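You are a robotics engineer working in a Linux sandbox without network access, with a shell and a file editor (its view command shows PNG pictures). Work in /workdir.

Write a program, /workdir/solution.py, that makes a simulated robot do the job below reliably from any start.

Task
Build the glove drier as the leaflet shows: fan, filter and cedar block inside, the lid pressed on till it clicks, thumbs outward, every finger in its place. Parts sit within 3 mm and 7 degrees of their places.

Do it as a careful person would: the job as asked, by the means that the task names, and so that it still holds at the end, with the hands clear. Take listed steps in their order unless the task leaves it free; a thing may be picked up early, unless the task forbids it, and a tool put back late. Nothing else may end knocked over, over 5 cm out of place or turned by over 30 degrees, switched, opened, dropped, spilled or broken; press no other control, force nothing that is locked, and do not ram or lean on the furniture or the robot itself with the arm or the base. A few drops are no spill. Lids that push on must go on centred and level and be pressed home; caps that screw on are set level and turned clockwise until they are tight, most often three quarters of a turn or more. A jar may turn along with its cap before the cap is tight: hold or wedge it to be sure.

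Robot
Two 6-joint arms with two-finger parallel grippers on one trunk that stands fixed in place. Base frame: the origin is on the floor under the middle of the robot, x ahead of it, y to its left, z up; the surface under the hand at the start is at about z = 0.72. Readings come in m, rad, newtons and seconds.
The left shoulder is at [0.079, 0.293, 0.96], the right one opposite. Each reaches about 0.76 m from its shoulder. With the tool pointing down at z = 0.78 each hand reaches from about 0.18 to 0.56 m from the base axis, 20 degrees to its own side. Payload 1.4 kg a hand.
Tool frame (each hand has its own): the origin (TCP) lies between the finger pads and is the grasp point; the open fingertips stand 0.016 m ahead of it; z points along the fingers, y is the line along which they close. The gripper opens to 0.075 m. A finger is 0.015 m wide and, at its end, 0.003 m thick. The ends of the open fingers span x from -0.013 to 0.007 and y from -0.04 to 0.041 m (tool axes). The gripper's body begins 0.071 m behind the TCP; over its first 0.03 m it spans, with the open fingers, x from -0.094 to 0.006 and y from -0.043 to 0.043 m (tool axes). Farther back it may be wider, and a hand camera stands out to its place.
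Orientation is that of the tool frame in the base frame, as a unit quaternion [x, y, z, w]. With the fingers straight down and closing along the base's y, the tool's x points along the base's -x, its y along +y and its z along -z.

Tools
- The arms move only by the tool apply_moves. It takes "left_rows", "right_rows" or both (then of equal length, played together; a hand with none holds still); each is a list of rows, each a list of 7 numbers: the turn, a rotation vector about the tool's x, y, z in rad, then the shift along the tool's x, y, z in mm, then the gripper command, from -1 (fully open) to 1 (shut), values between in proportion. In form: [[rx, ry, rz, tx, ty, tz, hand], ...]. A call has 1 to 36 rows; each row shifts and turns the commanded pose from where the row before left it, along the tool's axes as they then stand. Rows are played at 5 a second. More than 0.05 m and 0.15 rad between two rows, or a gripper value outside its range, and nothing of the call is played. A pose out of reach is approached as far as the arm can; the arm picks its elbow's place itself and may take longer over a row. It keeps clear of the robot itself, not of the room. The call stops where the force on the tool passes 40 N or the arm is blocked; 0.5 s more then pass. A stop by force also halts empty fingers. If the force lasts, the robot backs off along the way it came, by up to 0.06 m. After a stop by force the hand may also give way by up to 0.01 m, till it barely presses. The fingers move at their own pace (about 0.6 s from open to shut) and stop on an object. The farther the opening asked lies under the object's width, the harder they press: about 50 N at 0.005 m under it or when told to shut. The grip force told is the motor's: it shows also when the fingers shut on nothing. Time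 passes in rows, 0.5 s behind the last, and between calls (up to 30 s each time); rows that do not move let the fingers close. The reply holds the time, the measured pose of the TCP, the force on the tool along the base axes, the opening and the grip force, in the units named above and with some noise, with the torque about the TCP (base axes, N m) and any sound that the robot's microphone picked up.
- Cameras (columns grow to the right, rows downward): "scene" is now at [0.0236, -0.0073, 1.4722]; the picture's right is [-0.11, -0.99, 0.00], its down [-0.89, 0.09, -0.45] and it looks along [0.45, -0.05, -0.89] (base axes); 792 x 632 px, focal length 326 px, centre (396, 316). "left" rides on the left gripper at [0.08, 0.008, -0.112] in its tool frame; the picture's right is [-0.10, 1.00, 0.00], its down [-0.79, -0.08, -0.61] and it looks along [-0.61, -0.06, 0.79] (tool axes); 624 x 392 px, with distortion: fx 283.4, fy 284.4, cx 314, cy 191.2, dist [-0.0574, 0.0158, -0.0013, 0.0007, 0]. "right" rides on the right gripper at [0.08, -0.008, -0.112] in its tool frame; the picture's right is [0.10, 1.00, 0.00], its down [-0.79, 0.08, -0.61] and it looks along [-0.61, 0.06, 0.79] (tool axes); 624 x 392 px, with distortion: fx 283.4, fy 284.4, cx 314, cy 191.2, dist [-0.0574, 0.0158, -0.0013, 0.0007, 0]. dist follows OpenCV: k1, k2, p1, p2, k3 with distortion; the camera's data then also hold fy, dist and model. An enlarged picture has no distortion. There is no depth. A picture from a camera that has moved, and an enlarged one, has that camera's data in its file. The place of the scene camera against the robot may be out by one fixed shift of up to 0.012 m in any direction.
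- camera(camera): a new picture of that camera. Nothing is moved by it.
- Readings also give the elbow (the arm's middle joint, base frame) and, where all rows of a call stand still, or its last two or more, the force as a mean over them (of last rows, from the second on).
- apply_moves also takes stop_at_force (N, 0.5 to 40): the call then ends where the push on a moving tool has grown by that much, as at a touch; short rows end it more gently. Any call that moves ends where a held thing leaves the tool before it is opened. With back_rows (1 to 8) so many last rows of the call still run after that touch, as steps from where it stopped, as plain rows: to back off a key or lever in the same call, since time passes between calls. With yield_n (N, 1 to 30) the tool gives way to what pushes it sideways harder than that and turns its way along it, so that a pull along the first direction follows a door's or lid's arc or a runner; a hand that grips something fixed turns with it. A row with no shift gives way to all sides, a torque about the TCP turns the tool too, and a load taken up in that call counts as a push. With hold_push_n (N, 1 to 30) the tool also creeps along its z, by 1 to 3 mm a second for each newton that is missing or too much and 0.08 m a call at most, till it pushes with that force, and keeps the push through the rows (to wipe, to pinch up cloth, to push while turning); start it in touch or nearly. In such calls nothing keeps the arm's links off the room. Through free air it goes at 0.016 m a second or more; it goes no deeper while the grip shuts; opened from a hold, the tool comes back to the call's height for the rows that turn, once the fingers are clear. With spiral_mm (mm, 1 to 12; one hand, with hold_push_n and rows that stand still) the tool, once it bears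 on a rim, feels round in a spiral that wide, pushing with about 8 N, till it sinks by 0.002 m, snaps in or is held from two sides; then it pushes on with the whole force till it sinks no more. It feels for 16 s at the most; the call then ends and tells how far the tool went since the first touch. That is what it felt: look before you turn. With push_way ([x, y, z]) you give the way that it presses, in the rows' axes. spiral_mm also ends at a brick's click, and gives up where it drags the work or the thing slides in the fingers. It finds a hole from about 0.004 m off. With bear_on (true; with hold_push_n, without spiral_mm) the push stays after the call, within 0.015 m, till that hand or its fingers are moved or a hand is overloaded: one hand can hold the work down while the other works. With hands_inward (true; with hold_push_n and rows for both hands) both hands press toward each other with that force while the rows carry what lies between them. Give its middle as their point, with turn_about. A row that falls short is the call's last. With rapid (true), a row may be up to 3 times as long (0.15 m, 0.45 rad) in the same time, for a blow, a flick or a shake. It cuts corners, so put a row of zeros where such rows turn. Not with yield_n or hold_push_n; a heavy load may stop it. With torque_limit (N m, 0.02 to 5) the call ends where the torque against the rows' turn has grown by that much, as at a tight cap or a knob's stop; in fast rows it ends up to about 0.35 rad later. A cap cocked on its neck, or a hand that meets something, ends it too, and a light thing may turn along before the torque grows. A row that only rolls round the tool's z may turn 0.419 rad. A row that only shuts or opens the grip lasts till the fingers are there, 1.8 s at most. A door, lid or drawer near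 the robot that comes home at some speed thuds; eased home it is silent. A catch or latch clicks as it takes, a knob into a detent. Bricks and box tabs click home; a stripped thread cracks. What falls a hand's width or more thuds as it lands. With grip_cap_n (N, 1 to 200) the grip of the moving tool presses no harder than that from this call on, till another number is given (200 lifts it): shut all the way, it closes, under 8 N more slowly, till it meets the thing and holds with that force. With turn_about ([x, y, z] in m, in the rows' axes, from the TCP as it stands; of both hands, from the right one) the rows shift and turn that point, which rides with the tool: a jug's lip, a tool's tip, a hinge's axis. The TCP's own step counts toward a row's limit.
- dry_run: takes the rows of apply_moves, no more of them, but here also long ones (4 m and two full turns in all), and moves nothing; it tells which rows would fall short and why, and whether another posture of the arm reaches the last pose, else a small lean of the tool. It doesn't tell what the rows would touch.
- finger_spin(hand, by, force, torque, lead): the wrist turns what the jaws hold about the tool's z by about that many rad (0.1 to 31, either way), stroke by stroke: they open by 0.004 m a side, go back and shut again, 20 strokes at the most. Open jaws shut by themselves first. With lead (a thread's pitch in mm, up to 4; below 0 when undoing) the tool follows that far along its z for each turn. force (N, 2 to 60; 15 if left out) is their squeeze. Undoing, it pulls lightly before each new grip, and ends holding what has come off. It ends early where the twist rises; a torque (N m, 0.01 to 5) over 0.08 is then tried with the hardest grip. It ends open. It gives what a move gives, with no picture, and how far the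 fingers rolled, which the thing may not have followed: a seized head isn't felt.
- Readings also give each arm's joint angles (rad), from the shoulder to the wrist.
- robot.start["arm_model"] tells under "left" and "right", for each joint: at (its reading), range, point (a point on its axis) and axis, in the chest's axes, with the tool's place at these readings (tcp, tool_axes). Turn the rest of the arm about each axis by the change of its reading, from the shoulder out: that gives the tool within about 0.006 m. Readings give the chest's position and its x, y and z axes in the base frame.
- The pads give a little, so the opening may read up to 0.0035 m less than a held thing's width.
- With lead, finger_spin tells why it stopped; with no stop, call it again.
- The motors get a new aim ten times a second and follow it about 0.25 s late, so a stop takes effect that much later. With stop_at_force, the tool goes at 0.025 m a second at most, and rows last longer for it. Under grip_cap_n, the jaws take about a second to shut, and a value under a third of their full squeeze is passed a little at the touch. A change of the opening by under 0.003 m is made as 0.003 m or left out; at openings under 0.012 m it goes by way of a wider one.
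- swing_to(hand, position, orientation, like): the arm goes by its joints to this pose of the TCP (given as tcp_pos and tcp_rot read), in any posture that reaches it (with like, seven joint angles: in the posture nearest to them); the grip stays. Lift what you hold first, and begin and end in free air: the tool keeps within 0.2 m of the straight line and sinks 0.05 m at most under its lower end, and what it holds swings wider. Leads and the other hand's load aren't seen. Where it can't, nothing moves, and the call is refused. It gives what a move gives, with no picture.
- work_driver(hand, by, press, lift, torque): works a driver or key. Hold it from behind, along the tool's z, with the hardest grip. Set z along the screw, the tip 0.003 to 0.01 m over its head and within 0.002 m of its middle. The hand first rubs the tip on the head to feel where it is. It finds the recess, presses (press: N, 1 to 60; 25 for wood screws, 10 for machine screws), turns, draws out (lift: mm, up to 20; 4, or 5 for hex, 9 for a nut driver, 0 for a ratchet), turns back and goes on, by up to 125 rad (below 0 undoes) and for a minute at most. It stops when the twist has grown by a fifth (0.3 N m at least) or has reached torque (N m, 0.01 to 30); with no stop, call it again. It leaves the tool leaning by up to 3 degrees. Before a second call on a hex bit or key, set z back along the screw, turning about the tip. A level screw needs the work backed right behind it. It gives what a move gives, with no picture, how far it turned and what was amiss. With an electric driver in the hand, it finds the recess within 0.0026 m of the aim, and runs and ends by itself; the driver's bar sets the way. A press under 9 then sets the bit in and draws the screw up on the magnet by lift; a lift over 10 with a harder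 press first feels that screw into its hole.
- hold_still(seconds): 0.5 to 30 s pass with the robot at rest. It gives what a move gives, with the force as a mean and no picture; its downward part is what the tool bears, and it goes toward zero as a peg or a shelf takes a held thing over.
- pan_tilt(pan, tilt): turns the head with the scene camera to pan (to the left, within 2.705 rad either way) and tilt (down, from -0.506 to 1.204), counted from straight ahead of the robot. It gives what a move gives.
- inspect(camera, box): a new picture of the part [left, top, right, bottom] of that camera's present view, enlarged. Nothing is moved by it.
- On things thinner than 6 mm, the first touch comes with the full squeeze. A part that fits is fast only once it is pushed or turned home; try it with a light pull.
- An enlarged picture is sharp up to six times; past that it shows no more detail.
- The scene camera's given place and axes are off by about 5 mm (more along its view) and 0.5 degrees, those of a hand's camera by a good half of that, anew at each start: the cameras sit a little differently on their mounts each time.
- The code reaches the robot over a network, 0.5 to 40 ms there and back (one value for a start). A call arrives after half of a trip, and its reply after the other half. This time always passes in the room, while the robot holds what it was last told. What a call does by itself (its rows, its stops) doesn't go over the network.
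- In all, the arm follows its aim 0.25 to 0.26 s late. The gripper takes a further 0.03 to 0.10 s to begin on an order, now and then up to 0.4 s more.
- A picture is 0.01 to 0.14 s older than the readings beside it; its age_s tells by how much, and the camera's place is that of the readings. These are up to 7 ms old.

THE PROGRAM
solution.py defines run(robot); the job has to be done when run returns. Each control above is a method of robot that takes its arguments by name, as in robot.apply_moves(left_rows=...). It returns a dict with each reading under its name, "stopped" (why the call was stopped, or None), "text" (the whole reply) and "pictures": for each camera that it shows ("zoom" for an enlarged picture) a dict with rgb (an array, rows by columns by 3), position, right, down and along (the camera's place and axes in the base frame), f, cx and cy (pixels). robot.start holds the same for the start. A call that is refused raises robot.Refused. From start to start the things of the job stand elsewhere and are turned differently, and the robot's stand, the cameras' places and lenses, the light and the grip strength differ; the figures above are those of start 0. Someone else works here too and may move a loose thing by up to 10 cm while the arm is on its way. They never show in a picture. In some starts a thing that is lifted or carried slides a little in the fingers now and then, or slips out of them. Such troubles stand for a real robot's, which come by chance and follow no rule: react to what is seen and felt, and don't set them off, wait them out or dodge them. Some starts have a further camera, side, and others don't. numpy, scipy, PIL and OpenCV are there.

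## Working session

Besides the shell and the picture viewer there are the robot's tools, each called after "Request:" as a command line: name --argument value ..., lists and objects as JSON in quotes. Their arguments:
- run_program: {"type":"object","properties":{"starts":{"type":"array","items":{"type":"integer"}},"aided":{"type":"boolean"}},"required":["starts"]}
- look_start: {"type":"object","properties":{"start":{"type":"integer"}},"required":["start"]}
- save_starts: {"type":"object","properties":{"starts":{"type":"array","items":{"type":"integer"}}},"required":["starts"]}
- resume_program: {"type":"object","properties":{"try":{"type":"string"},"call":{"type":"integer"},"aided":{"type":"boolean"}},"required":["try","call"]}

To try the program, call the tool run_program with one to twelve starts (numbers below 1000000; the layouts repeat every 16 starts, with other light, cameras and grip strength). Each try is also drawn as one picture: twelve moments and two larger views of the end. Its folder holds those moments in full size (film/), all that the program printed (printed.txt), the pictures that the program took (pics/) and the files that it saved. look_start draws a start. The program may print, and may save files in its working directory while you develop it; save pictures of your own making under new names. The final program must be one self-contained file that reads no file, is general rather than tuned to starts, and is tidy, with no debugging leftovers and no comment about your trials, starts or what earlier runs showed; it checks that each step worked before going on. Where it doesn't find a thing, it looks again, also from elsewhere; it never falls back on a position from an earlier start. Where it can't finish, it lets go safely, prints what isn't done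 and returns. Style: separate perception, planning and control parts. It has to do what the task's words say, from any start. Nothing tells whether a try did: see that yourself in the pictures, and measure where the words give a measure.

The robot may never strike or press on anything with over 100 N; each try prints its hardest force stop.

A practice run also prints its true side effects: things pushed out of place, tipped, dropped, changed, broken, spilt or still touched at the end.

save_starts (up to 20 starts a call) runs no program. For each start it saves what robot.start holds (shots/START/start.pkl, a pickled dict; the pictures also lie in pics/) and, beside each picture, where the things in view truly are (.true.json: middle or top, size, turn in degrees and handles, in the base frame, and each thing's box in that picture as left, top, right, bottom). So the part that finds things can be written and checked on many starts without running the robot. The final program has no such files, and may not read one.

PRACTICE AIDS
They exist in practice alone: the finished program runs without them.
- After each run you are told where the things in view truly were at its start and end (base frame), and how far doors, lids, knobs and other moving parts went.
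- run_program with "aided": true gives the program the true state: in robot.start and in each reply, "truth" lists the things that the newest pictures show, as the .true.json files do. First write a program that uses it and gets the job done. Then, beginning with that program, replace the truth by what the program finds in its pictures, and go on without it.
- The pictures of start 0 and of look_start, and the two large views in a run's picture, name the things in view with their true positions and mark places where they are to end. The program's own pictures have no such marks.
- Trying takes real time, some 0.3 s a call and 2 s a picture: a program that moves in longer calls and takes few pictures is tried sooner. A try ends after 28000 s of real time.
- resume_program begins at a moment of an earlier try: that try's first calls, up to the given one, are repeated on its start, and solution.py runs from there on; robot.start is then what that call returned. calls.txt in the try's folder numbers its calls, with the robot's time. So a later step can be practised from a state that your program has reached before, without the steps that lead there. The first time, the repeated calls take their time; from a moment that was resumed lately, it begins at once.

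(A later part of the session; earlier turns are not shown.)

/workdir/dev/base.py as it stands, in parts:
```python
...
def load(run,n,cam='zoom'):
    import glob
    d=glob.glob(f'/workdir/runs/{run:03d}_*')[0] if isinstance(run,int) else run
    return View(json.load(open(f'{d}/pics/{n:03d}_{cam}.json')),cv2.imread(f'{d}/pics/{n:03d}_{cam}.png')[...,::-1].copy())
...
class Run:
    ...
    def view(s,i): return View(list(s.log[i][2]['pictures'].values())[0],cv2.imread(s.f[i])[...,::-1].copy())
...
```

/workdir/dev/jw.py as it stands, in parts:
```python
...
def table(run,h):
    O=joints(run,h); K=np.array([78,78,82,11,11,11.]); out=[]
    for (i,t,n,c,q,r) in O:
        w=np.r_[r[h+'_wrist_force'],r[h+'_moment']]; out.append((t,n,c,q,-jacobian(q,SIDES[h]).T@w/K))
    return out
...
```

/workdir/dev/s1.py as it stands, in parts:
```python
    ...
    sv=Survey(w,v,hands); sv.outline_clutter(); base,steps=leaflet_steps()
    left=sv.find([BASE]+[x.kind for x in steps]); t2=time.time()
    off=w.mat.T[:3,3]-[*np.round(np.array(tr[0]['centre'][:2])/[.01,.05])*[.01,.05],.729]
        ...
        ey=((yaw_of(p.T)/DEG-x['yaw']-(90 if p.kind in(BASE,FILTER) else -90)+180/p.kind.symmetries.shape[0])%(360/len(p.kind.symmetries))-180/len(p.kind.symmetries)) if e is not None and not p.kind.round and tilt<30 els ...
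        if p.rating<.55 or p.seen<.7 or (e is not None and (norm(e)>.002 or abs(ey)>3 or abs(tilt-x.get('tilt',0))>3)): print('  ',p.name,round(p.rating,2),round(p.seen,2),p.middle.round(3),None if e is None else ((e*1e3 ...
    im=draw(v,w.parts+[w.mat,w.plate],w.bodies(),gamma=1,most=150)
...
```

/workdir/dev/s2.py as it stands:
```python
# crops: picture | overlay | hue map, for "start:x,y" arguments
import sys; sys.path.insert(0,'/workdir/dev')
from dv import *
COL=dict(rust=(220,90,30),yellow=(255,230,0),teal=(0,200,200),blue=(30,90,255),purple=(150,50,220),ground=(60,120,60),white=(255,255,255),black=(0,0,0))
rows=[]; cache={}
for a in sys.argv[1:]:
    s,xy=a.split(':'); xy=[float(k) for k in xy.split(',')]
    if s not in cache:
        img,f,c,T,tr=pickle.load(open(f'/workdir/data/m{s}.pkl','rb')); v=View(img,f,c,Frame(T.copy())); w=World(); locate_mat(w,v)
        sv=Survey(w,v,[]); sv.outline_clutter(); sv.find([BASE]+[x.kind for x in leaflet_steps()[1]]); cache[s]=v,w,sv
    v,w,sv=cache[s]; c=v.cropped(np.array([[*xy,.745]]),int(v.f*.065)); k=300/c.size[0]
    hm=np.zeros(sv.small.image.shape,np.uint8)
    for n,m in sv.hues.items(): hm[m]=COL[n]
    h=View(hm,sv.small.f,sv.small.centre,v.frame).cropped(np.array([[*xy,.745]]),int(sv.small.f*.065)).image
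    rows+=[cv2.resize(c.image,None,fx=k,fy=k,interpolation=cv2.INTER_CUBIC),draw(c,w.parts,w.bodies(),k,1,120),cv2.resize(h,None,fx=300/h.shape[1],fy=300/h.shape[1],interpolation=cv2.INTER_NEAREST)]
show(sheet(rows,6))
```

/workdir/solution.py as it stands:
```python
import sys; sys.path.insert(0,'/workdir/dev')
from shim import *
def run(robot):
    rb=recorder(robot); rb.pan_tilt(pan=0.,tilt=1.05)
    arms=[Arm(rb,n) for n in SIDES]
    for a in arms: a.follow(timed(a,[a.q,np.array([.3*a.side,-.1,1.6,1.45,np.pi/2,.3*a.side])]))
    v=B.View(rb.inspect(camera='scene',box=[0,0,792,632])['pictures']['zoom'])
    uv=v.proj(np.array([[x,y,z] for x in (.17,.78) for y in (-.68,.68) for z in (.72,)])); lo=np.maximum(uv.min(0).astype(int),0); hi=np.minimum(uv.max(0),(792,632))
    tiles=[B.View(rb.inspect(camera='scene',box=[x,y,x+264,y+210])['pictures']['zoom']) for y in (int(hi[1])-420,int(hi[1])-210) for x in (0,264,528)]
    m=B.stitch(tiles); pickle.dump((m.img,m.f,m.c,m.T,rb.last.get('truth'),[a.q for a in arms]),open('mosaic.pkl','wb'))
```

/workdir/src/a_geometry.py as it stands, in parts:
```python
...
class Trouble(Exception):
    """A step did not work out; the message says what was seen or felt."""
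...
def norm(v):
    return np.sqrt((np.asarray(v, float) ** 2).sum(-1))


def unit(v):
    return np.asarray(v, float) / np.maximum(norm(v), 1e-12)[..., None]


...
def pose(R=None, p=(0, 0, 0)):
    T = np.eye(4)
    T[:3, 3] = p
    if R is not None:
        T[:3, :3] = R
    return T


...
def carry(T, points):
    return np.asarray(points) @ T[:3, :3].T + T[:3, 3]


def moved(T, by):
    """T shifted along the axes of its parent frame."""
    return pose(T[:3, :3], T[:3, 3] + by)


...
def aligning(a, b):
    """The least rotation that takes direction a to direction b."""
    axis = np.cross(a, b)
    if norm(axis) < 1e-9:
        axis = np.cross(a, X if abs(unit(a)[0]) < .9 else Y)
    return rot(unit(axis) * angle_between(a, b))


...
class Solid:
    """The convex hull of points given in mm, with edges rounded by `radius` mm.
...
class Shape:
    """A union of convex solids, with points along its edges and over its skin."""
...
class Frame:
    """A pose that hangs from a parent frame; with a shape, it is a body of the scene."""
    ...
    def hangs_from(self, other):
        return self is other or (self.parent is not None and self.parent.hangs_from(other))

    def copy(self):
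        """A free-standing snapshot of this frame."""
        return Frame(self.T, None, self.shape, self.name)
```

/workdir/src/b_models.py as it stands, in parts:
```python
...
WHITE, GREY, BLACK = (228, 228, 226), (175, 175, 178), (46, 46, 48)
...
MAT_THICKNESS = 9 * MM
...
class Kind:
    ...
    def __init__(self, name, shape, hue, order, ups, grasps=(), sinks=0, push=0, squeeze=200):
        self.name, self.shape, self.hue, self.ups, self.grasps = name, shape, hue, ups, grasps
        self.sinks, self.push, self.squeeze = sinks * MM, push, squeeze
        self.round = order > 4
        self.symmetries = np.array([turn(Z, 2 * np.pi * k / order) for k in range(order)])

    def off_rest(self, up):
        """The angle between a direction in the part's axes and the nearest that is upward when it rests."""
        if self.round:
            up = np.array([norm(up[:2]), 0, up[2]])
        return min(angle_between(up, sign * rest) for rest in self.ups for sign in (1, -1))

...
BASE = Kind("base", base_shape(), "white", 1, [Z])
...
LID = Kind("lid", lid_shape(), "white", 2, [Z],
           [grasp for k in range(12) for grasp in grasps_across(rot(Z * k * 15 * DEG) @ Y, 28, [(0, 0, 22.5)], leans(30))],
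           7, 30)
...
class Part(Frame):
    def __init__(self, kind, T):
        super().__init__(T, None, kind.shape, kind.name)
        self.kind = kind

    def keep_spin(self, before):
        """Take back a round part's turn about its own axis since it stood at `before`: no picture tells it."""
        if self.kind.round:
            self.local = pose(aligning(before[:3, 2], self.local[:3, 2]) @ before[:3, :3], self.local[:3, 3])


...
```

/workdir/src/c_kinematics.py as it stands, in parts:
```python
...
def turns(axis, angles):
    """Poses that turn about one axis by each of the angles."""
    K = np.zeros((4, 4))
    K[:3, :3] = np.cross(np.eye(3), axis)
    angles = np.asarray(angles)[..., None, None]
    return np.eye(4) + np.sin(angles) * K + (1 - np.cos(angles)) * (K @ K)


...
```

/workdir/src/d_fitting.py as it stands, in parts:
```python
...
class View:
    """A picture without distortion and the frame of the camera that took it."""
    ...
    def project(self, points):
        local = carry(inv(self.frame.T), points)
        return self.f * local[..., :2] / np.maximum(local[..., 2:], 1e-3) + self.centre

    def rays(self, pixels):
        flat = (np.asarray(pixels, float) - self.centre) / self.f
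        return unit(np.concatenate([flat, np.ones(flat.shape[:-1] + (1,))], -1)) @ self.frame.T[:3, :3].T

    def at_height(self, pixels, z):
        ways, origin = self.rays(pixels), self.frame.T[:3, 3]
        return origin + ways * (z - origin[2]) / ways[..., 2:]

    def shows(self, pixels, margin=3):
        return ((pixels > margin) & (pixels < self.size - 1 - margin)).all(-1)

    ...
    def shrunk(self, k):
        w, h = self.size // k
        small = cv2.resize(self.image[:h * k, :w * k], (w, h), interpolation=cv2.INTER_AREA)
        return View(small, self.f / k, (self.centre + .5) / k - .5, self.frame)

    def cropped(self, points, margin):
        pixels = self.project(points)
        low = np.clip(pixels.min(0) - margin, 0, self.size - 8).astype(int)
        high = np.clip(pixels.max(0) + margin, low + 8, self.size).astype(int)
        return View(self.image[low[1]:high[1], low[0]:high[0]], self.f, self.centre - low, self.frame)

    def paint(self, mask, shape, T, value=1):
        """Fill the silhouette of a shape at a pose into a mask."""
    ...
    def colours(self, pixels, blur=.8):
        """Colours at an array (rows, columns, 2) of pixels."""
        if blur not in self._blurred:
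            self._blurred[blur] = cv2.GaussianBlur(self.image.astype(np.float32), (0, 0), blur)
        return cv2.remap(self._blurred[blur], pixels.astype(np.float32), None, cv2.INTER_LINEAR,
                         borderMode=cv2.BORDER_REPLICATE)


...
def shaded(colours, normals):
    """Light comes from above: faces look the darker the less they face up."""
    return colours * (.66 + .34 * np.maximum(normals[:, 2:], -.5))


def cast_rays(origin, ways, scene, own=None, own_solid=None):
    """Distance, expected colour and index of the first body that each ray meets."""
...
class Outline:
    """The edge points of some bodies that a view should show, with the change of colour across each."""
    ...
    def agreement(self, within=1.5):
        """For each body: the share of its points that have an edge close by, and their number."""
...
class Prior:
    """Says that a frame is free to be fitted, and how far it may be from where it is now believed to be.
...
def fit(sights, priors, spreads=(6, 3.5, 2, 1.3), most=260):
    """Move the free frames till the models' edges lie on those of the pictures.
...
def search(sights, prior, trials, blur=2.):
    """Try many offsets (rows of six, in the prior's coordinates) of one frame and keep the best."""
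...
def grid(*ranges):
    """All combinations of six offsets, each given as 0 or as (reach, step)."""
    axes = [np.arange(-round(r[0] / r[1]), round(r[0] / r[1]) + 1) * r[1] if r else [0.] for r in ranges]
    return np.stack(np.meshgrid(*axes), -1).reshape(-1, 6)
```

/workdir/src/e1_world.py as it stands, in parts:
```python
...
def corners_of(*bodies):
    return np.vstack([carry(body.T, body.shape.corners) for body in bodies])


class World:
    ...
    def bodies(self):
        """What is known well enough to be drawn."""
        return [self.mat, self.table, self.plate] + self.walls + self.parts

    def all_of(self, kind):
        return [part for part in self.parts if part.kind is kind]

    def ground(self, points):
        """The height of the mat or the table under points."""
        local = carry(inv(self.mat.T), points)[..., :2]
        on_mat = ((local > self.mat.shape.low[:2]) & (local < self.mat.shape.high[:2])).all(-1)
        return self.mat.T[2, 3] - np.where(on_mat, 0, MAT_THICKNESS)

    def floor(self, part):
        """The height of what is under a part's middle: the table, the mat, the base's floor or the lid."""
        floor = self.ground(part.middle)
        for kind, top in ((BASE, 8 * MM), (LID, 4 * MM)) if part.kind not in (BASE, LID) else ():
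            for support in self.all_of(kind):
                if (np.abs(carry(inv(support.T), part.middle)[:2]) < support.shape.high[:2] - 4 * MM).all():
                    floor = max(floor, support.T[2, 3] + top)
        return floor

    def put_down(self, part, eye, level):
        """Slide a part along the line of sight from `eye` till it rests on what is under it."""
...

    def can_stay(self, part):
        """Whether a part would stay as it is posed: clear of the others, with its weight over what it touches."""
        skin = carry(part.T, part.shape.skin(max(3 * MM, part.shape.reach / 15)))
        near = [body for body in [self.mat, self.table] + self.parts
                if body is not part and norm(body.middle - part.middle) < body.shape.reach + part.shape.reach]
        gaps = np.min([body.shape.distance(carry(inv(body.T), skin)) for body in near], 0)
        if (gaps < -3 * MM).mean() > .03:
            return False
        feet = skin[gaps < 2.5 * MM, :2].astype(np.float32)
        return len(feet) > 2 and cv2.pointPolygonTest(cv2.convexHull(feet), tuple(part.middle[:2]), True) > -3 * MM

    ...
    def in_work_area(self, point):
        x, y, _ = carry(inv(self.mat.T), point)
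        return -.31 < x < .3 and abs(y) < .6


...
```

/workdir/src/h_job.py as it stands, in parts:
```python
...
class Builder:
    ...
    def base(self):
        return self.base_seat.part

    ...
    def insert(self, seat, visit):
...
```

View /tmp/a.png

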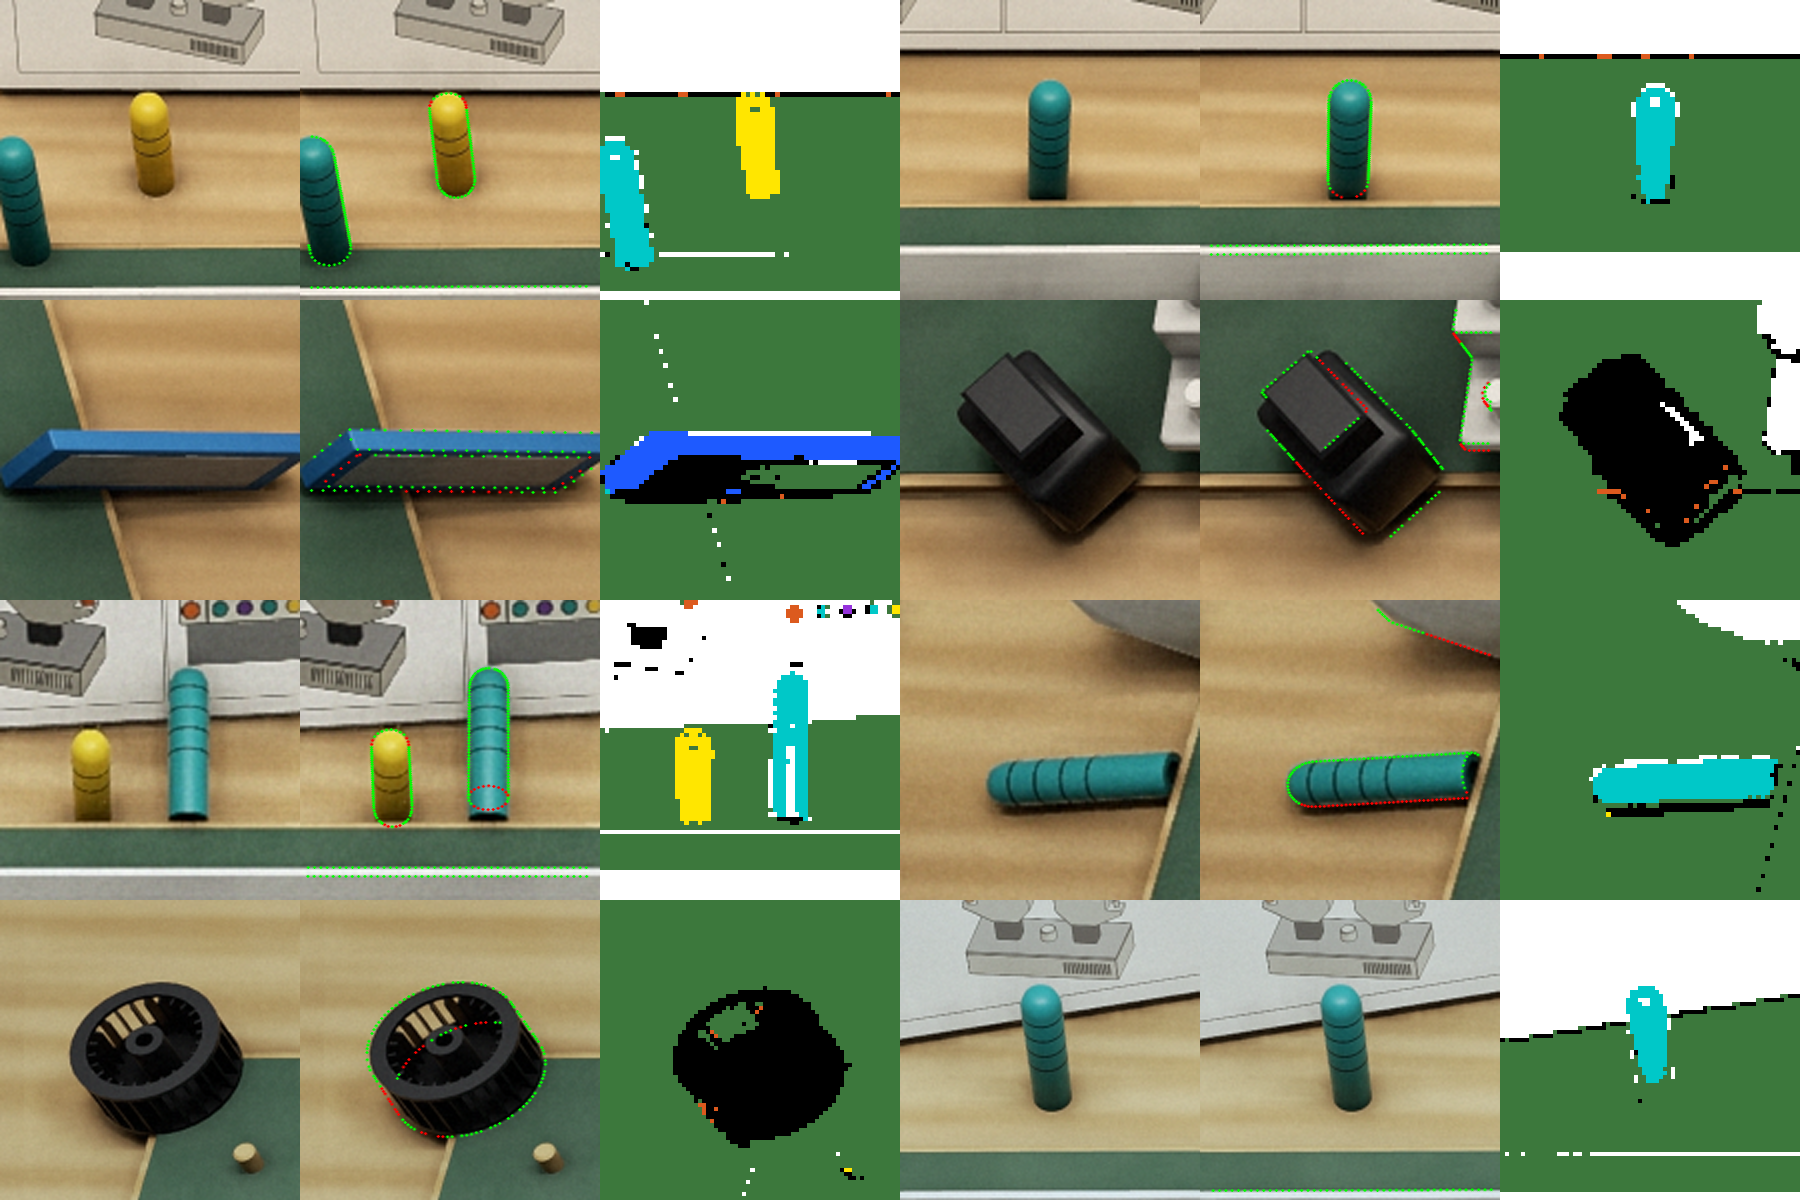

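```bash
cd /workdir; ls runs/018_start0 | head; cat runs/018_start0/solution.py 2>/dev/null | head -40; python3 - <<'E'
import sys; sys.path.insert(0,'/workdir/dev')
import base as B,glob,pickle
seen=set()
for f in glob.glob('/workdir/runs/*/log.pkl'):
    for n,k,r in pickle.load(open(f,'rb')):
        if n=='dry_run':
            key=(tuple(r),r.get('text','')[:40])
            if len([s for s in seen if s[0]==key[0]])<3 and key not in seen: seen.add(key); print(n,k,{a:(b if a!='text' else b[:500]) for a,b in r.items()})
        elif r.get('stopped') and r['stopped'][:25] not in seen: seen.add(r['stopped'][:25]); print(n,r['stopped'])
        elif 'out of reach' in r.get('text','') and 'oor' not in seen: seen.add('oor'); print([l for l in r['text'].split('\n') if 'reach' in l],list(r))
E
```

```text
calls.txt
dry.pkl
film
film.png
log.txt
pics
printed.txt
solution.py
import sys; sys.path.insert(0,'/workdir/dev')
from shim import *
def run(robot):
    b=Builder(robot); true_world(b,0)
    for arm in b.arms: b.park(arm); arm.take_up_command()
    rng=np.random.default_rng(1); out=[]; O=Obstacles(b.world.fixtures[:1]); t0=time.time()
    while len(out)<900 and time.time()-t0<420:
        arm=b.arms[len(out)%2]; p=rng.uniform((.15,-.15,.735),(.36,.56,.92))*[1,arm.side,1]
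        w=rng.normal(size=3)*[.5,.5,0]; T=pose(rot(w)@rot(Z*rng.uniform(-3.14,3.14))@DOWNWARD,p); q=joint_angles(T,arm.side)
        if joint_room(q)<.05: continue
        F=link_frames(q,arm.side); g=O.gaps(carry(T,HAND_POINTS+np.outer(HAND_RIDES,Y)*.0375)[None],0.,.2)[0]
        if g<0 or (g>.05 and rng.random()>.12): continue
        s=twist(tool_pose(arm.aim,arm.side),T)
        try: r=robot.dry_run(**{arm.name+'_rows':[[*map(float,s[3:]),*map(float,s[:3]*1000),-1.]]}); txt=r['text']
        except robot.Refused as e: txt='REF '+str(e)
        out.append((arm.side,q,g,txt))
    pickle.dump(out,open('dry.pkl','wb')); print(len(out),list(r))
apply_moves stopped in row 3 (right hand): it sank and bears again, or is held from two sides; the commanded pose is now the measured one
apply_moves stopped in row 3 (left hand): it sank and bears again, or is held from two sides; the commanded pose is now the measured one
["left hand out of reach, approached as far as the arm can: row 26 (row 26: the arm would meet the robot's body; short by 0.004 m and 0.035 rad)"] ['stopped', 'text', 'clock', 'left_tcp_pos', 'left_tcp_rot', 'left_wrist_force', 'left_moment', 'left_width', 'left_finger_force', 'left_joint angles', 'left_elbow', 'left hand out of reach, approached as far as the arm can', 'right_tcp_pos', 'right_tcp_rot', 'right_wrist_force', 'right_moment', 'right_width', 'right_finger_force', 'right_joint angles', 'right_elbow', "left joints allow a turn about the tool's z of", 'chest position', 'chest axes', 'head pan, tilt', 'truth', 'pictures']
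apply_moves stopped in row 10 (left hand): the arm was blocked; the commanded pose is now the measured one
apply_moves stopped in row 20 (left hand): the force on the tool changed by as much as was asked; the commanded pose now lies on the row's line, as far along as the tool got
apply_moves stopped in row 30 (left hand): the force on the tool changed by as much as was asked; the commanded pose now lies on the row's line, as far along as the tool got
```

```bash
cd /workdir
python3 - <<'E'
p='/workdir/src/d_fitting.py'; s=open(p).read()
s=s.replace('''    """Light comes from above: faces look the darker the less they face up."""
    return colours * (.66 + .34 * np.maximum(normals[:, 2:], -.5))''','''    """Light comes from above: faces look the darker the less they face up, and dark ones the more so."""
    side = .42 + .25 * (colours.mean(1, keepdims=True) / 228) ** 2
    return colours * (side + (1 - side) * np.maximum(normals[:, 2:], -.3))''')
open(p,'w').write(s)
p='/workdir/src/b_models.py'; s=open(p).read()
s=s.replace('''        super().__init__(T, None, kind.shape, kind.name)
        self.kind = kind
''','''        super().__init__(T, None, kind.shape, kind.name)
        self.kind = kind
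        self.doubtful = False
''')
open(p,'w').write(s)
E
cat > src/e2_survey.py <<'E'
# ======================================================================================
# Perception: finding parts by their colours and silhouettes
# ======================================================================================

def hue_masks(view, world):
    """For each hue of the job, the pixels that show it, after a white balance on the mat and the table."""
    pixels = np.stack(np.meshgrid(*[np.linspace(2, n - 3, 40) for n in view.size]), -1)
    _, expected, which = cast_rays(view.frame.T[:3, 3], view.rays(pixels).reshape(-1, 3), world.bodies())
    ratios = (expected / (view.colours(pixels).reshape(-1, 3) + 1))[(which == 0) | (which == 1)]
    gain = np.median(ratios, 0) if len(ratios) > 20 else np.ones(3)
    hue, sat, value = cv2.split(cv2.cvtColor((view.image * gain).astype(np.float32), cv2.COLOR_RGB2HSV))

    def band(low, high, least_sat, least_value=22):
        return ((hue - low) % 360 < high - low) & (sat > least_sat) & (value > least_value)

    rules = {"rust": band(-10, 26, .47, 30) | band(26, 38, .7, 170), "yellow": band(39, 64, .6, 45) | band(34, 39, .8, 35),
             "teal": band(162, 193, .35) | band(140, 162, .52, 40), "blue": band(193, 232, .35, 30),
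             "purple": band(240, 320, .3),
             "ground": band(85, 155, .17, 38) & (sat < .45) | band(26, 58, .3, 70) | band(26, 58, .25, 130),
             "white": (value > 85) & (sat < .3), "black": (value <= 85) & (sat < .3) | (value < 32)}
    masks, taken = {}, np.zeros(hue.shape, bool)
    for name, rule in rules.items():
        masks[name], taken = rule & ~taken, rule | taken
    return masks


def opened(mask, size):
    kernel = cv2.getStructuringElement(cv2.MORPH_ELLIPSE, (size, size))
    return cv2.morphologyEx(mask.astype(np.uint8), cv2.MORPH_OPEN, kernel)


def attitudes(kind):
    """The ways in which a part of this kind can lie on level ground."""
    for up in kind.ups:
        order = len(kind.symmetries) if up[2] == 1 else 1
        for yaw in np.arange(0, 2 * np.pi / order - 1e-6, (5 if kind.large else 15) * DEG):
            yield rot(Z * yaw) @ aligning(up, Z)


class Survey:
    """The parts that one view shows.

    `hands` are the robot's own bodies, which may hide them. A `witness` is another survey of the
    same state of things, whose picture helps to tell how a part lies.
    """

    PIXEL = 1.6 * MM

    def __init__(self, world, view, hands, witness=None):
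        self.world, self.view, self.eye = world, view, view.frame.T[:3, 3]
        self.hands, self.witness = [body.copy() for body in hands], witness
        self.small = view.shrunk(max(round(view.f * self.PIXEL / (self.eye[2] - .72) / 1.15), 1))
        self.hues = hue_masks(self.small, world)
        self.behind = self._cover(world.walls + world.clutter, 3)
        self.hidden = self._cover([world.plate], 5) | self._cover(hands, 11)

    def _cover(self, bodies, grow):
        mask = np.zeros(self.small.image.shape[:2], np.uint8)
        for body in bodies:
            self.small.paint(mask, body.shape, body.T)
        return cv2.dilate(mask, np.ones((grow, grow))) > 0

    def outline_clutter(self):
        """Wall off the big things that stand behind the mat, strip by strip from their front edges."""
        world, other = self.world, ~self.hues["ground"] & ~self.hidden
        big = cv2.dilate(opened(other & ~self.behind, 45), np.ones((25, 25))) & opened(other, 17)
        points = self.small.at_height(np.argwhere(big)[:, ::-1], world.mat.T[2, 3] - MAT_THICKNESS)
        x, y, _ = carry(inv(world.mat.T), points).T / MM
        solids = []
        for left in range(-600, 600, 40):
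            front = np.min(x[(y > left - 3) & (y < left + 43) & (np.abs(y) < 580) & (x > 135)], initial=330) - 3
            solids.append(Solid(np.r_[box((front, 600), (left, left + 40), (-9, -9)),
                                      box((front + 130, 600), (left, left + 40), (270, 270))], WHITE, traced=False))
        world.clutter = [Frame(None, world.mat, Shape(solids), "things at the back")]
        self.behind |= self._cover(world.clutter, 3)

    def sees(self, points):
        """Which of the points are in the picture, with nothing known before them."""
        distance, _, _ = cast_rays(self.eye, unit(points - self.eye), self.world.bodies() + self.hands)
        return self.view.shows(self.view.project(points), 12) & (distance > norm(points - self.eye))

    def _evidence(self, hue, ignoring=None):
        """A map: 1 where the hue is unaccounted for, -1 where the ground shows, about 0 where nothing can be told."""
        others, plain = [part for part in self.world.parts if part is not ignoring], hue in ("white", "black")
        alike = self._cover([part for part in others if plain or part.kind.hue == hue], 5)
        evidence = np.where(self._cover(others, 3), 0, np.where(self.behind, -1, -.15))
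        evidence[self.hues["ground"]] = -1
        evidence[self.hues[hue]] = np.where(self.behind, 0 if plain else .5, 1)[self.hues[hue]]
        evidence[self.hidden | alike & (evidence > 0)] = 0
        return evidence.astype(np.float32)

    def _slide(self, kind, R, centre, evidence, reach):
        """The best place for a silhouette within `reach` pixels of `centre`, as a guess: (score, attitude, middle)."""
        T = pose(R, centre - R @ kind.shape.centre)
        pixels = self.small.project(carry(T, kind.shape.corners))
        low, high = np.floor(pixels.min(0)).astype(int), np.ceil(pixels.max(0)).astype(int) + 1
        if (high - low).max() > 600:
            return -np.inf, R, centre
        stamp = np.zeros((high - low)[::-1], np.float32)
        View(stamp, self.small.f, self.small.centre - low, self.view.frame).paint(stamp, kind.shape, T)
        window = cv2.warpAffine(evidence, np.c_[np.eye(2), reach - low], tuple(high - low + 2 * reach), flags=cv2.INTER_NEAREST)
        _, best, _, at = cv2.minMaxLoc(cv2.matchTemplate(window, stamp, cv2.TM_CCORR))
        return best, R, self.small.at_height(self.small.project(centre) + at - reach, centre[2])

    def _tilted(self, kind, guess, evidence):
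        """A guess with its attitude improved by small turns."""
        for step in np.array([10, 10, 10, 5]) * DEG:
            turned = [self._slide(kind, rot(axis * step) @ guess[1], guess[2], evidence, 5) for axis in (X, -X, Y, -Y, Z, -Z)]
            guess = max([guess] + turned, key=lambda g: g[0])
        return guess

    def sights(self, part):
        near = [body for body in self.world.bodies() if norm(body.middle - part.middle) < body.shape.reach + .15]
        sight = self.view.cropped(corners_of(part), 30), [part], near + self.hands
        return [sight] + (self.witness.sights(part) if self.witness else [])

    def rate(self, part, evidence=None):
        """How well the part explains the pictures and how much of it is seen, both from 0 to 1."""
        evidence = self._evidence(part.kind.hue, part) if evidence is None else evidence
        inside = self.small.paint(np.zeros(evidence.shape, np.uint8), part.shape, part.T)
        left, top, width, height = cv2.boundingRect(inside)
        window = np.s_[max(top - 6, 0):top + height + 6, max(left - 6, 0):left + width + 6]
        inside, evidence = inside[window], evidence[window]
        ring = cv2.dilate(inside, np.ones((9, 9))) > cv2.dilate(inside, np.ones((5, 5)))
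        core = evidence[cv2.erode(inside, np.ones((3, 3))) > 0]
        hits, misses = (core > 0).sum(), (core == -1).sum() + (evidence[ring] == 1).sum()
        shares, counts = np.array([Outline(*sight, 150).agreement(1.4)[0] for sight in self.sights(part)]).T
        framed = self.view.shows(self.view.project(corners_of(part))).mean()
        rating = shares @ counts / max(counts.sum(), 1) * hits / max(hits + 2 * misses, 1)
        return rating, (core != 0).sum() / max(len(core), 1) * framed

    def _try(self, kind, guess, level, evidence):
        """Fit a guess to the edges, keeping it level or not; gives (merit, part)."""
        _, R, there = guess
        part = Part(kind, pose(R, there - R @ kind.shape.centre))
        height = 3 * MM if self.witness and not level else .1 * MM
        for spreads in ((4, 2.5), (2, 1.3)):
            self.world.put_down(part, self.eye, level)
            before = part.local
            prior = Prior(part, (5 * MM, 5 * MM, height), np.array([not level, not level, 1]) * 8 * DEG)
            fit(self.sights(part), [prior], spreads, 120)
            part.keep_spin(before)
        rating, seen = self.rate(part, evidence)
        upright = part.T[2, 2] > .7
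        part.doubtful = seen < .6 or not self.witness and (rating < .6 or not level or not upright)
        merit = rating * min(.65 + seen, 1) * self.world.in_work_area(part.middle)
        return merit - .07 * (not level) - .05 * (not upright) - .2 * (not self.world.can_stay(part)), part

    def _explain(self, kind, blob, evidence):
        """The best pose for a part of this kind on a blob of pixels, as (merit, part)."""
        low, high = blob.min(0), blob.max(0)
        way = self.small.rays((low + high) / 2)
        centre = self.small.at_height((low + high) / 2, self.world.mat.T[2, 3] + .02)
        size = self.small.f * kind.shape.reach / norm(centre - self.eye)
        if len(blob) < size ** 2 * (.3 if kind.large else .04) or way[2] > -.3 or not self.world.in_work_area(centre):
            return 0, None
        reach = int(max((high - low).max() / 2 - size / 2, size * .7))
        guesses = sorted((self._slide(kind, R, centre, evidence, reach) for R in attitudes(kind)), key=lambda g: -g[0])
        guesses = [g for g in guesses if g[0] > max(.7 * guesses[0][0], 0)]
        guesses = guesses[:4] + [g for g in guesses[4:] if g[1][2, 2] > .9][:1]
        tried = [(0, None)] + [self._try(kind, guess, True, evidence) for guess in guesses]
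        if max(merit for merit, _ in tried) < .75 and not kind.large:
            tilted = sorted((self._tilted(kind, guess, evidence) for guess in guesses), key=lambda g: -g[0])[:2]
            tried += [self._try(kind, guess, False, evidence) for guess in tilted + guesses[:2]]
        merit, part = max(tried, key=lambda t: t[0])
        if part and not self.witness:
            part.doubtful |= any(m > merit - .12 and abs(rival.T[2, 2] - part.T[2, 2]) > .3 for m, rival in tried if rival)
        return merit, part

    def find(self, wanted, least=.33):
        """Add parts of the wanted kinds to the world, one for each time that a kind is listed, best matches first."""
        wanted, known = list(wanted), {}
        for hue in ("rust", "yellow", "teal", "purple", "blue", "white", "black"):
            while any(kind.hue == hue for kind in wanted):
                evidence = self._evidence(hue)
                joined = cv2.dilate(opened(evidence == 1, 3 if hue in ("white", "black") else 2), np.ones((5, 5)))
                count, labels = cv2.connectedComponents(joined)
                tried = [(0, None)]
                for blob in (cv2.findNonZero(((labels == k) & (evidence == 1)).astype(np.uint8)) for k in range(1, count)):
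                    for kind in dict.fromkeys(kind for kind in wanted if kind.hue == hue):
                        key = kind, blob.tobytes()
                        if key not in known:
                            known[key] = self._explain(kind, blob[:, 0], evidence)
                        tried.append(known[key])
                merit, part = max(tried, key=lambda t: t[0])
                if merit < least:
                    break
                part.merit = merit
                self.world.parts.append(part)
                wanted.remove(part.kind)
                known = {key: result for key, result in known.items()
                         if result[1] is None or norm(result[1].middle - part.middle) > 2 * part.shape.reach}

    def unchanged(self, part, earlier):
        """Whether the picture of a part's place is as it was in an earlier survey by the same camera."""
        inside = self._cover([part], 3) & ~self.hidden & ~earlier.hidden
        change = np.abs(self.small.image[inside].astype(int) - earlier.small.image[inside]).max(1, initial=0)
        return (change > 30).sum() <= .02 * len(change)

    def relocate(self, base):
        """Find the drier again, with all that is built into it, if it has been shifted."""
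        built = [part for part in self.world.parts if part.hangs_from(base)]
        for reach in (0, .02, .12):
            before, coarse = base.T, [(self.small, built, self.world.bodies() + self.hands)]
            prior = Prior(base, (.05, .05, 0), (0, 0, .3))
            if reach:
                search(coarse, prior, grid((reach, .004), (reach, .004), 0, 0, 0, (.1 + 3 * reach, .03)))
                fit(coarse, [prior], (4, 3))
            fine = self.view, built, coarse[0][2]
            fit([fine], [prior], (3, 2, 1.3), 120)
            shares, counts = np.array(Outline(*fine, 120).agreement()).T
            if shares @ counts > .55 * counts.sum():
                return
            base.T = before
        raise Trouble("the drier can't be made out")
E
python3 - <<'E'
p='/workdir/src/b_models.py'; s=open(p).read()
s=s.replace("        self.round = order > 4\n","        self.round, self.large = order > 4, shape.reach > .1\n")
open(p,'w').write(s)
p='/workdir/src/e1_world.py'; s=open(p).read()
s=s.replace("        floor = self.ground(part.middle)\n","        floor = self.ground(part.middle + box(3 * MM, 3 * MM, 0)).max()\n")
open(p,'w').write(s)
p='/workdir/dev/s1.py'; s=open(p).read()
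s=s.replace("left=sv.find([BASE]+[x.kind for x in steps]);","sv.find([BASE,LID]); sv.find([x.kind for x in steps if x.kind is not LID]); left=[BASE]+[x.kind for x in steps]; [left.remove(p.kind) for p in w.parts];")
s=s.replace("p.rating<.55 or p.seen<.7","p.doubtful").replace("round(p.rating,2),round(p.seen,2)","round(p.merit,2),'?' if p.doubtful else 'SURE'").replace("((e*1e3).round(1),","(round(norm(e)*1e3,1),")
open(p,'w').write(s)
E
python3 dev/s1.py 0 23 26 17 13 3 19 21 25
```

```text
0 mat err [-0.1 -6.1  0. ] 0.14 cam [ 0.  2.  7. -9. -2.  2.] t 0.2 10.5 missing []
   little finger 0.7 ? [0.628 0.077 0.727] (np.float64(22.1), 0, 90, 0)
   medium finger 0.88 SURE [ 0.582 -0.019  0.761] (np.float64(11.1), 0, 0, 0)
   long finger 1.0 ? [ 0.527 -0.402  0.766] (np.float64(1.4), 0, 0, 0)
   filter 0.57 ? [ 0.407 -0.456  0.743] (np.float64(0.8), 0, 9, 9)
   wrist tube 0.63 ? [0.245 0.247 0.761] (np.float64(4.1), -1, 7, 0)
23 mat err [-10.8  -6.2  -0. ] -0.06 cam [ 0.  0. -0. -0. -1.  0.] t 0.2 8.6 missing ['thumb']
   little finger 0.66 SURE [0.582 0.024 0.745] (np.float64(4.9), 0, 0, 0)
   medium finger 0.81 ? [ 0.596 -0.014  0.752] (np.float64(15.5), 0, 0, 76)
   medium finger 0.5 ? [0.377 0.467 0.728] (np.float64(0.7), 0, 90, 90)
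26 mat err [-0.6  0.  -0. ] 0.02 cam [-1.  7.  8.  3. -5. -1.] t 0.2 8.5 missing []
   cedar block 0.77 ? [ 0.365 -0.496  0.739] (np.float64(1.4), -1, 14, 17)
   thumb 0.68 ? [ 0.555 -0.372  0.729] None
   little finger 0.49 ? [0.553 0.236 0.727] (np.float64(2.1), 0, 90, 90)
   medium finger 1.0 ? [ 0.504 -0.124  0.761] (np.float64(0.6), 0, 0, 0)
   medium finger 0.83 ? [ 0.561 -0.009  0.753] None
   long finger 0.99 ? [ 0.475 -0.446  0.766] (np.float64(1.2), 0, 0, 0)
   palm 0.68 ? [0.503 0.445 0.735] (np.float64(2.5), 0, 89, 90)
   wrist tube 0.92 ? [0.194 0.28  0.758] (np.float64(0.2), 0, 0, 0)
17 mat err [-2.8 -1.4  0. ] 0.0 cam [ 6. -5. 11.  2. -8. -3.] t 0.3 9.2 missing []
   thumb 0.94 ? [ 0.59  -0.415  0.744] None
   cedar block 0.6 ? [ 0.181 -0.369  0.732] (np.float64(7.2), 0, 0, 24)
   medium finger 0.58 ? [0.215 0.174 0.761] (np.float64(0.9), 0, 0, 0)
   long finger 1.0 ? [ 0.473 -0.497  0.766] (np.float64(1.3), 0, 0, 0)
13 mat err [-0.2  0.7 -0. ] -0.03 cam [ 4.  6. -0. -3. -2. -3.] t 0.3 8.6 missing ['palm']
   little finger 0.84 ? [ 0.522 -0.436  0.754] (np.float64(0.5), 0, 0, 0)
   medium finger 1.0 ? [0.505 0.046 0.761] (np.float64(0.7), 0, 0, 0)
   medium finger 0.99 ? [ 0.511 -0.055  0.761] (np.float64(0.8), 0, 0, 0)
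   long finger 0.97 ? [ 0.475 -0.395  0.766] (np.float64(1.1), 0, 0, 0)
   wrist tube 0.61 ? [0.552 0.39  0.755] (np.float64(3.0), -2, 14, 11)
3 mat err [-2.3 12.3 -0. ] 0.03 cam [ 0. -1. -0. -4. -3.  2.] t 0.3 10.6 missing []
   thumb 0.9 ? [ 0.561 -0.126  0.753] None
   medium finger 0.76 ? [0.613 0.082 0.753] (np.float64(5.7), 0, 13, 0)
   filter 0.75 ? [ 0.277 -0.455  0.724] (np.float64(6.5), 0, 90, 95)
   palm 0.51 ? [0.408 0.522 0.734] (np.float64(0.6), 0, 90, 90)
19 mat err [ -7.3 -13.6   0. ] -0.31 cam [-0.  4.  7.  1.  3. -2.] t 0.3 9.4 missing []
   thumb 0.87 ? [ 0.555 -0.152  0.753] None
   medium finger 0.66 ? [0.606 0.055 0.753] (np.float64(2.7), 0, 6, 0)
   long finger 1.0 ? [ 0.516 -0.41   0.766] (np.float64(1.2), 0, 0, 0)
   filter 0.73 ? [ 0.269 -0.48   0.724] (np.float64(6.6), 0, 90, 95)
   palm 0.6 ? [0.405 0.495 0.736] (np.float64(2.1), 0, 88, 90)
   wrist tube 0.69 ? [ 0.441 -0.291  0.759] (np.float64(0.7), 1, 1, 0)
21 mat err [ 0.3  1.  -0. ] -0.04 cam [10.  8. -6.  5. -4.  4.] t 0.2 8.1 missing []
   thumb 0.93 ? [0.515 0.445 0.753] (np.float64(0.7), 0, 0, 0)
   cedar block 0.66 ? [ 0.183 -0.261  0.732] (np.float64(6.1), 0, 0, 24)
   little finger 0.82 SURE [ 0.45  -0.392  0.754] (np.float64(11.4), 0, 0, 0)
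25 mat err [-0.1  1.2 -0. ] 0.01 cam [ 6.  8. -3.  6. 11.  6.] t 0.2 6.6 missing []
   little finger 0.47 ? [0.555 0.25  0.727] (np.float64(1.2), 0, 90, 90)
   medium finger 0.78 ? [ 0.549 -0.059  0.753] (np.float64(3.5), 0, 8, 0)
```

```bash
cd /workdir; python3 - <<'E'
p='/workdir/src/e1_world.py'; s=open(p).read()
a=s.index("    def floor(self, part):"); b=s.index("    def can_stay(")
s=s[:a]+'''    def floors(self, kind, point):
        """The heights at which a part may rest about a point: on the table, the mat, the base's floor or the lid."""
        floors = np.unique(self.ground(point + box(7 * MM, 7 * MM, 0)))
        for large, top in () if kind.large else ((BASE, 8 * MM), (LID, 4 * MM)):
            for support in self.all_of(large):
                if (np.abs(carry(inv(support.T), point)[:2]) < support.shape.high[:2] - 4 * MM).all():
                    floors = np.maximum(floors[-1:], support.T[2, 3] + top)
        return floors

    def put_down(self, part, eye, floor=None):
        """Slide a part along the line of sight from `eye` till it rests on a floor, or else on what is under it."""
        way = (part.middle - eye) / (part.middle - eye)[2]
        part.T = moved(part.T, way * ((floor or self.mat.T[2, 3]) - corners_of(part)[:, 2].min()))
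        if floor is None:
            corners = corners_of(part)
            under = np.maximum(self.ground(corners - way * MAT_THICKNESS / 2), self.floors(part.kind, part.middle)[0])
            under = under if under.max() > self.mat.T[2, 3] else self.ground(corners - way * MAT_THICKNESS / 2)
            part.T = moved(part.T, way * (under - corners[:, 2]).max())

    def lies_flat(self, part):
        height = np.abs(corners_of(part)[:, 2].min() - self.floors(part.kind, part.middle)).min()
        return part.kind.off_rest(part.T[2, :3]) < 1.5 * DEG and height < 1.5 * MM

'''+s[b:]
s=s.replace('''            corners = corners_of(part)
            under = np.maximum(self.ground(corners - way * MAT_THICKNESS / 2), self.floors(part.kind, part.middle)[0])
            under = under if under.max() > self.mat.T[2, 3] else self.ground(corners - way * MAT_THICKNESS / 2)
''','''            corners, under = corners_of(part), self.floors(part.kind, part.middle)[0]
            if under <= self.mat.T[2, 3]:
                under = self.ground(corners - way * MAT_THICKNESS / 2)
''')
open(p,'w').write(s)
p='/workdir/src/e2_survey.py'; s=open(p).read()
a=s.index("    def _try("); b=s.index("    def _explain(")
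s=s[:a]+'''    def _try(self, kind, guess, evidence, floor=None):
        """Fit a guess to the edges, level on a floor or else freely; gives (merit, part)."""
        _, R, there = guess
        part, free = Part(kind, pose(R, there - R @ kind.shape.centre)), floor is None
        height = 3 * MM if self.witness and free else .1 * MM
        for spreads in ((4, 2.5), (2, 1.3)):
            self.world.put_down(part, self.eye, floor)
            before = part.local
            fit(self.sights(part), [Prior(part, (5 * MM, 5 * MM, height), np.array([free, free, 1]) * 8 * DEG)], spreads, 120)
            part.keep_spin(before)
        rating, seen = self.rate(part, evidence)
        upright = part.T[2, 2] > .7
        plain = rating > .6 and upright and not free and len(self.world.floors(kind, part.middle)) == 1
        part.doubtful = seen < .5 or not (plain or self.witness)
        merit = rating * min(.65 + seen, 1) * self.world.in_work_area(part.middle)
        return merit * (1 - .08 * free - .06 * (not upright) - .25 * (not self.world.can_stay(part))), part

'''+s[b:]
s=s.replace('''[self._try(kind, guess, True, evidence) for guess in guesses]''','''[self._try(kind, guess, evidence, floor) for guess in guesses
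                               for floor in self.world.floors(kind, guess[2])]''')
s=s.replace("self._try(kind, guess, False, evidence)","self._try(kind, guess, evidence)")
s=s.replace("if part and not self.witness:","if part and not self.witness and merit < .88:")
open(p,'w').write(s)
E
python3 dev/s1.py 0 23 26 17 13 3 19 21 25 | sed 's/np.float64//'
```

```text
0 mat err [-0.1 -6.1  0. ] 0.14 cam [ 0.  2.  7. -9. -2.  2.] t 0.2 11.0 missing []
   cedar block 0.83 ? [ 0.263 -0.445  0.741] ((0.2), 0, 0, 0)
   little finger 0.7 ? [0.628 0.077 0.727] ((22.1), 0, 90, 0)
   medium finger 1.0 ? [0.583 0.124 0.752] ((12.2), 0, 0, 0)
   filter 0.59 ? [ 0.407 -0.456  0.743] ((0.8), 0, 9, 9)
   wrist tube 0.65 ? [0.245 0.247 0.761] ((4.1), -1, 7, 0)
23 mat err [-10.8  -6.2  -0. ] -0.06 cam [ 0.  0. -0. -0. -1.  0.] t 0.2 7.9 missing ['thumb']
   little finger 0.66 ? [0.582 0.024 0.745] ((4.9), 0, 0, 0)
   medium finger 0.81 ? [ 0.596 -0.014  0.752] ((15.5), 0, 0, 76)
   medium finger 0.52 ? [0.377 0.467 0.728] ((0.7), 0, 90, 90)
   palm 0.76 ? [ 0.416 -0.449  0.759] ((11.6), 0, 0, 0)
26 mat err [-0.6  0.  -0. ] 0.02 cam [-1.  7.  8.  3. -5. -1.] t 0.2 8.8 missing []
   cedar block 0.77 ? [ 0.365 -0.496  0.739] ((1.4), -1, 14, 17)
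   thumb 0.69 ? [ 0.555 -0.372  0.729] None
   little finger 0.51 ? [0.553 0.236 0.727] ((2.1), 0, 90, 90)
   medium finger 0.83 ? [ 0.561 -0.009  0.753] None
   palm 0.68 ? [0.503 0.445 0.735] ((2.5), 0, 89, 90)
   wrist tube 0.92 ? [0.194 0.28  0.758] ((0.2), 0, 0, 0)
17 mat err [-2.8 -1.4  0. ] 0.0 cam [ 6. -5. 11.  2. -8. -3.] t 0.3 9.5 missing []
   cedar block 0.6 ? [ 0.181 -0.369  0.732] ((7.2), 0, 0, 24)
   medium finger 0.59 ? [0.214 0.174 0.761] ((0.8), 0, 1, 0)
   palm 0.81 ? [0.247 0.334 0.759] ((10.6), 0, 0, 0)
13 mat err [-0.2  0.7 -0. ] -0.03 cam [ 4.  6. -0. -3. -2. -3.] t 0.2 8.3 missing ['palm']
   thumb 0.85 ? [0.424 0.441 0.744] ((12.1), 0, 0, 0)
   little finger 0.88 ? [ 0.528 -0.441  0.745] ((12.8), 0, 0, 0)
   filter 0.87 ? [ 0.412 -0.433  0.744] ((0.5), -1, 0, 0)
   wrist tube 0.63 ? [0.552 0.39  0.755] ((3.0), -2, 14, 11)
3 mat err [-2.3 12.3 -0. ] 0.03 cam [ 0. -1. -0. -4. -3.  2.] t 0.2 10.3 missing []
   medium finger 0.77 ? [0.613 0.082 0.753] ((5.7), 0, 13, 0)
   filter 0.75 ? [ 0.277 -0.455  0.724] ((6.5), 0, 90, 95)
   palm 0.79 ? [ 0.466 -0.431  0.759] ((11.8), 1, 0, 0)
   palm 0.52 ? [0.408 0.522 0.734] ((0.6), 0, 90, 90)
   fan 0.83 ? [0.564 0.449 0.741] ((0.1), 0, 0, 0)
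19 mat err [ -7.3 -13.6   0. ] -0.31 cam [-0.  4.  7.  1.  3. -2.] t 0.2 8.6 missing []
   thumb 0.87 ? [ 0.555 -0.152  0.753] None
   medium finger 0.67 ? [0.606 0.055 0.753] ((2.7), 0, 6, 0)
   filter 0.73 ? [ 0.269 -0.48   0.724] ((6.6), 0, 90, 95)
   palm 0.83 ? [ 0.458 -0.457  0.759] ((11.8), 0, 0, 0)
   palm 0.62 ? [0.405 0.495 0.736] ((2.1), 0, 88, 90)
   fan 0.84 ? [0.562 0.423 0.741] ((0.3), 0, 0, 0)
   wrist tube 0.7 ? [ 0.441 -0.291  0.759] ((0.7), 1, 1, 0)
21 mat err [ 0.3  1.  -0. ] -0.04 cam [10.  8. -6.  5. -4.  4.] t 0.3 9.6 missing []
   cedar block 0.66 ? [ 0.183 -0.261  0.732] ((6.1), 0, 0, 24)
   little finger 0.98 ? [0.528 0.222 0.745] ((11.5), 0, 0, 0)
   medium finger 1.0 ? [0.524 0.099 0.752] ((11.3), 0, 0, 0)
25 mat err [-0.1  1.2 -0. ] 0.01 cam [ 6.  8. -3.  6. 11.  6.] t 0.2 6.6 missing []
   thumb 0.9 ? [ 0.525 -0.294  0.753] None
   little finger 0.49 ? [0.555 0.25  0.727] ((1.2), 0, 90, 90)
   medium finger 0.99 ? [0.523 0.124 0.761] ((0.3), 0, 0, 0)
   medium finger 0.78 ? [ 0.549 -0.059  0.753] ((3.5), 0, 8, 0)
```

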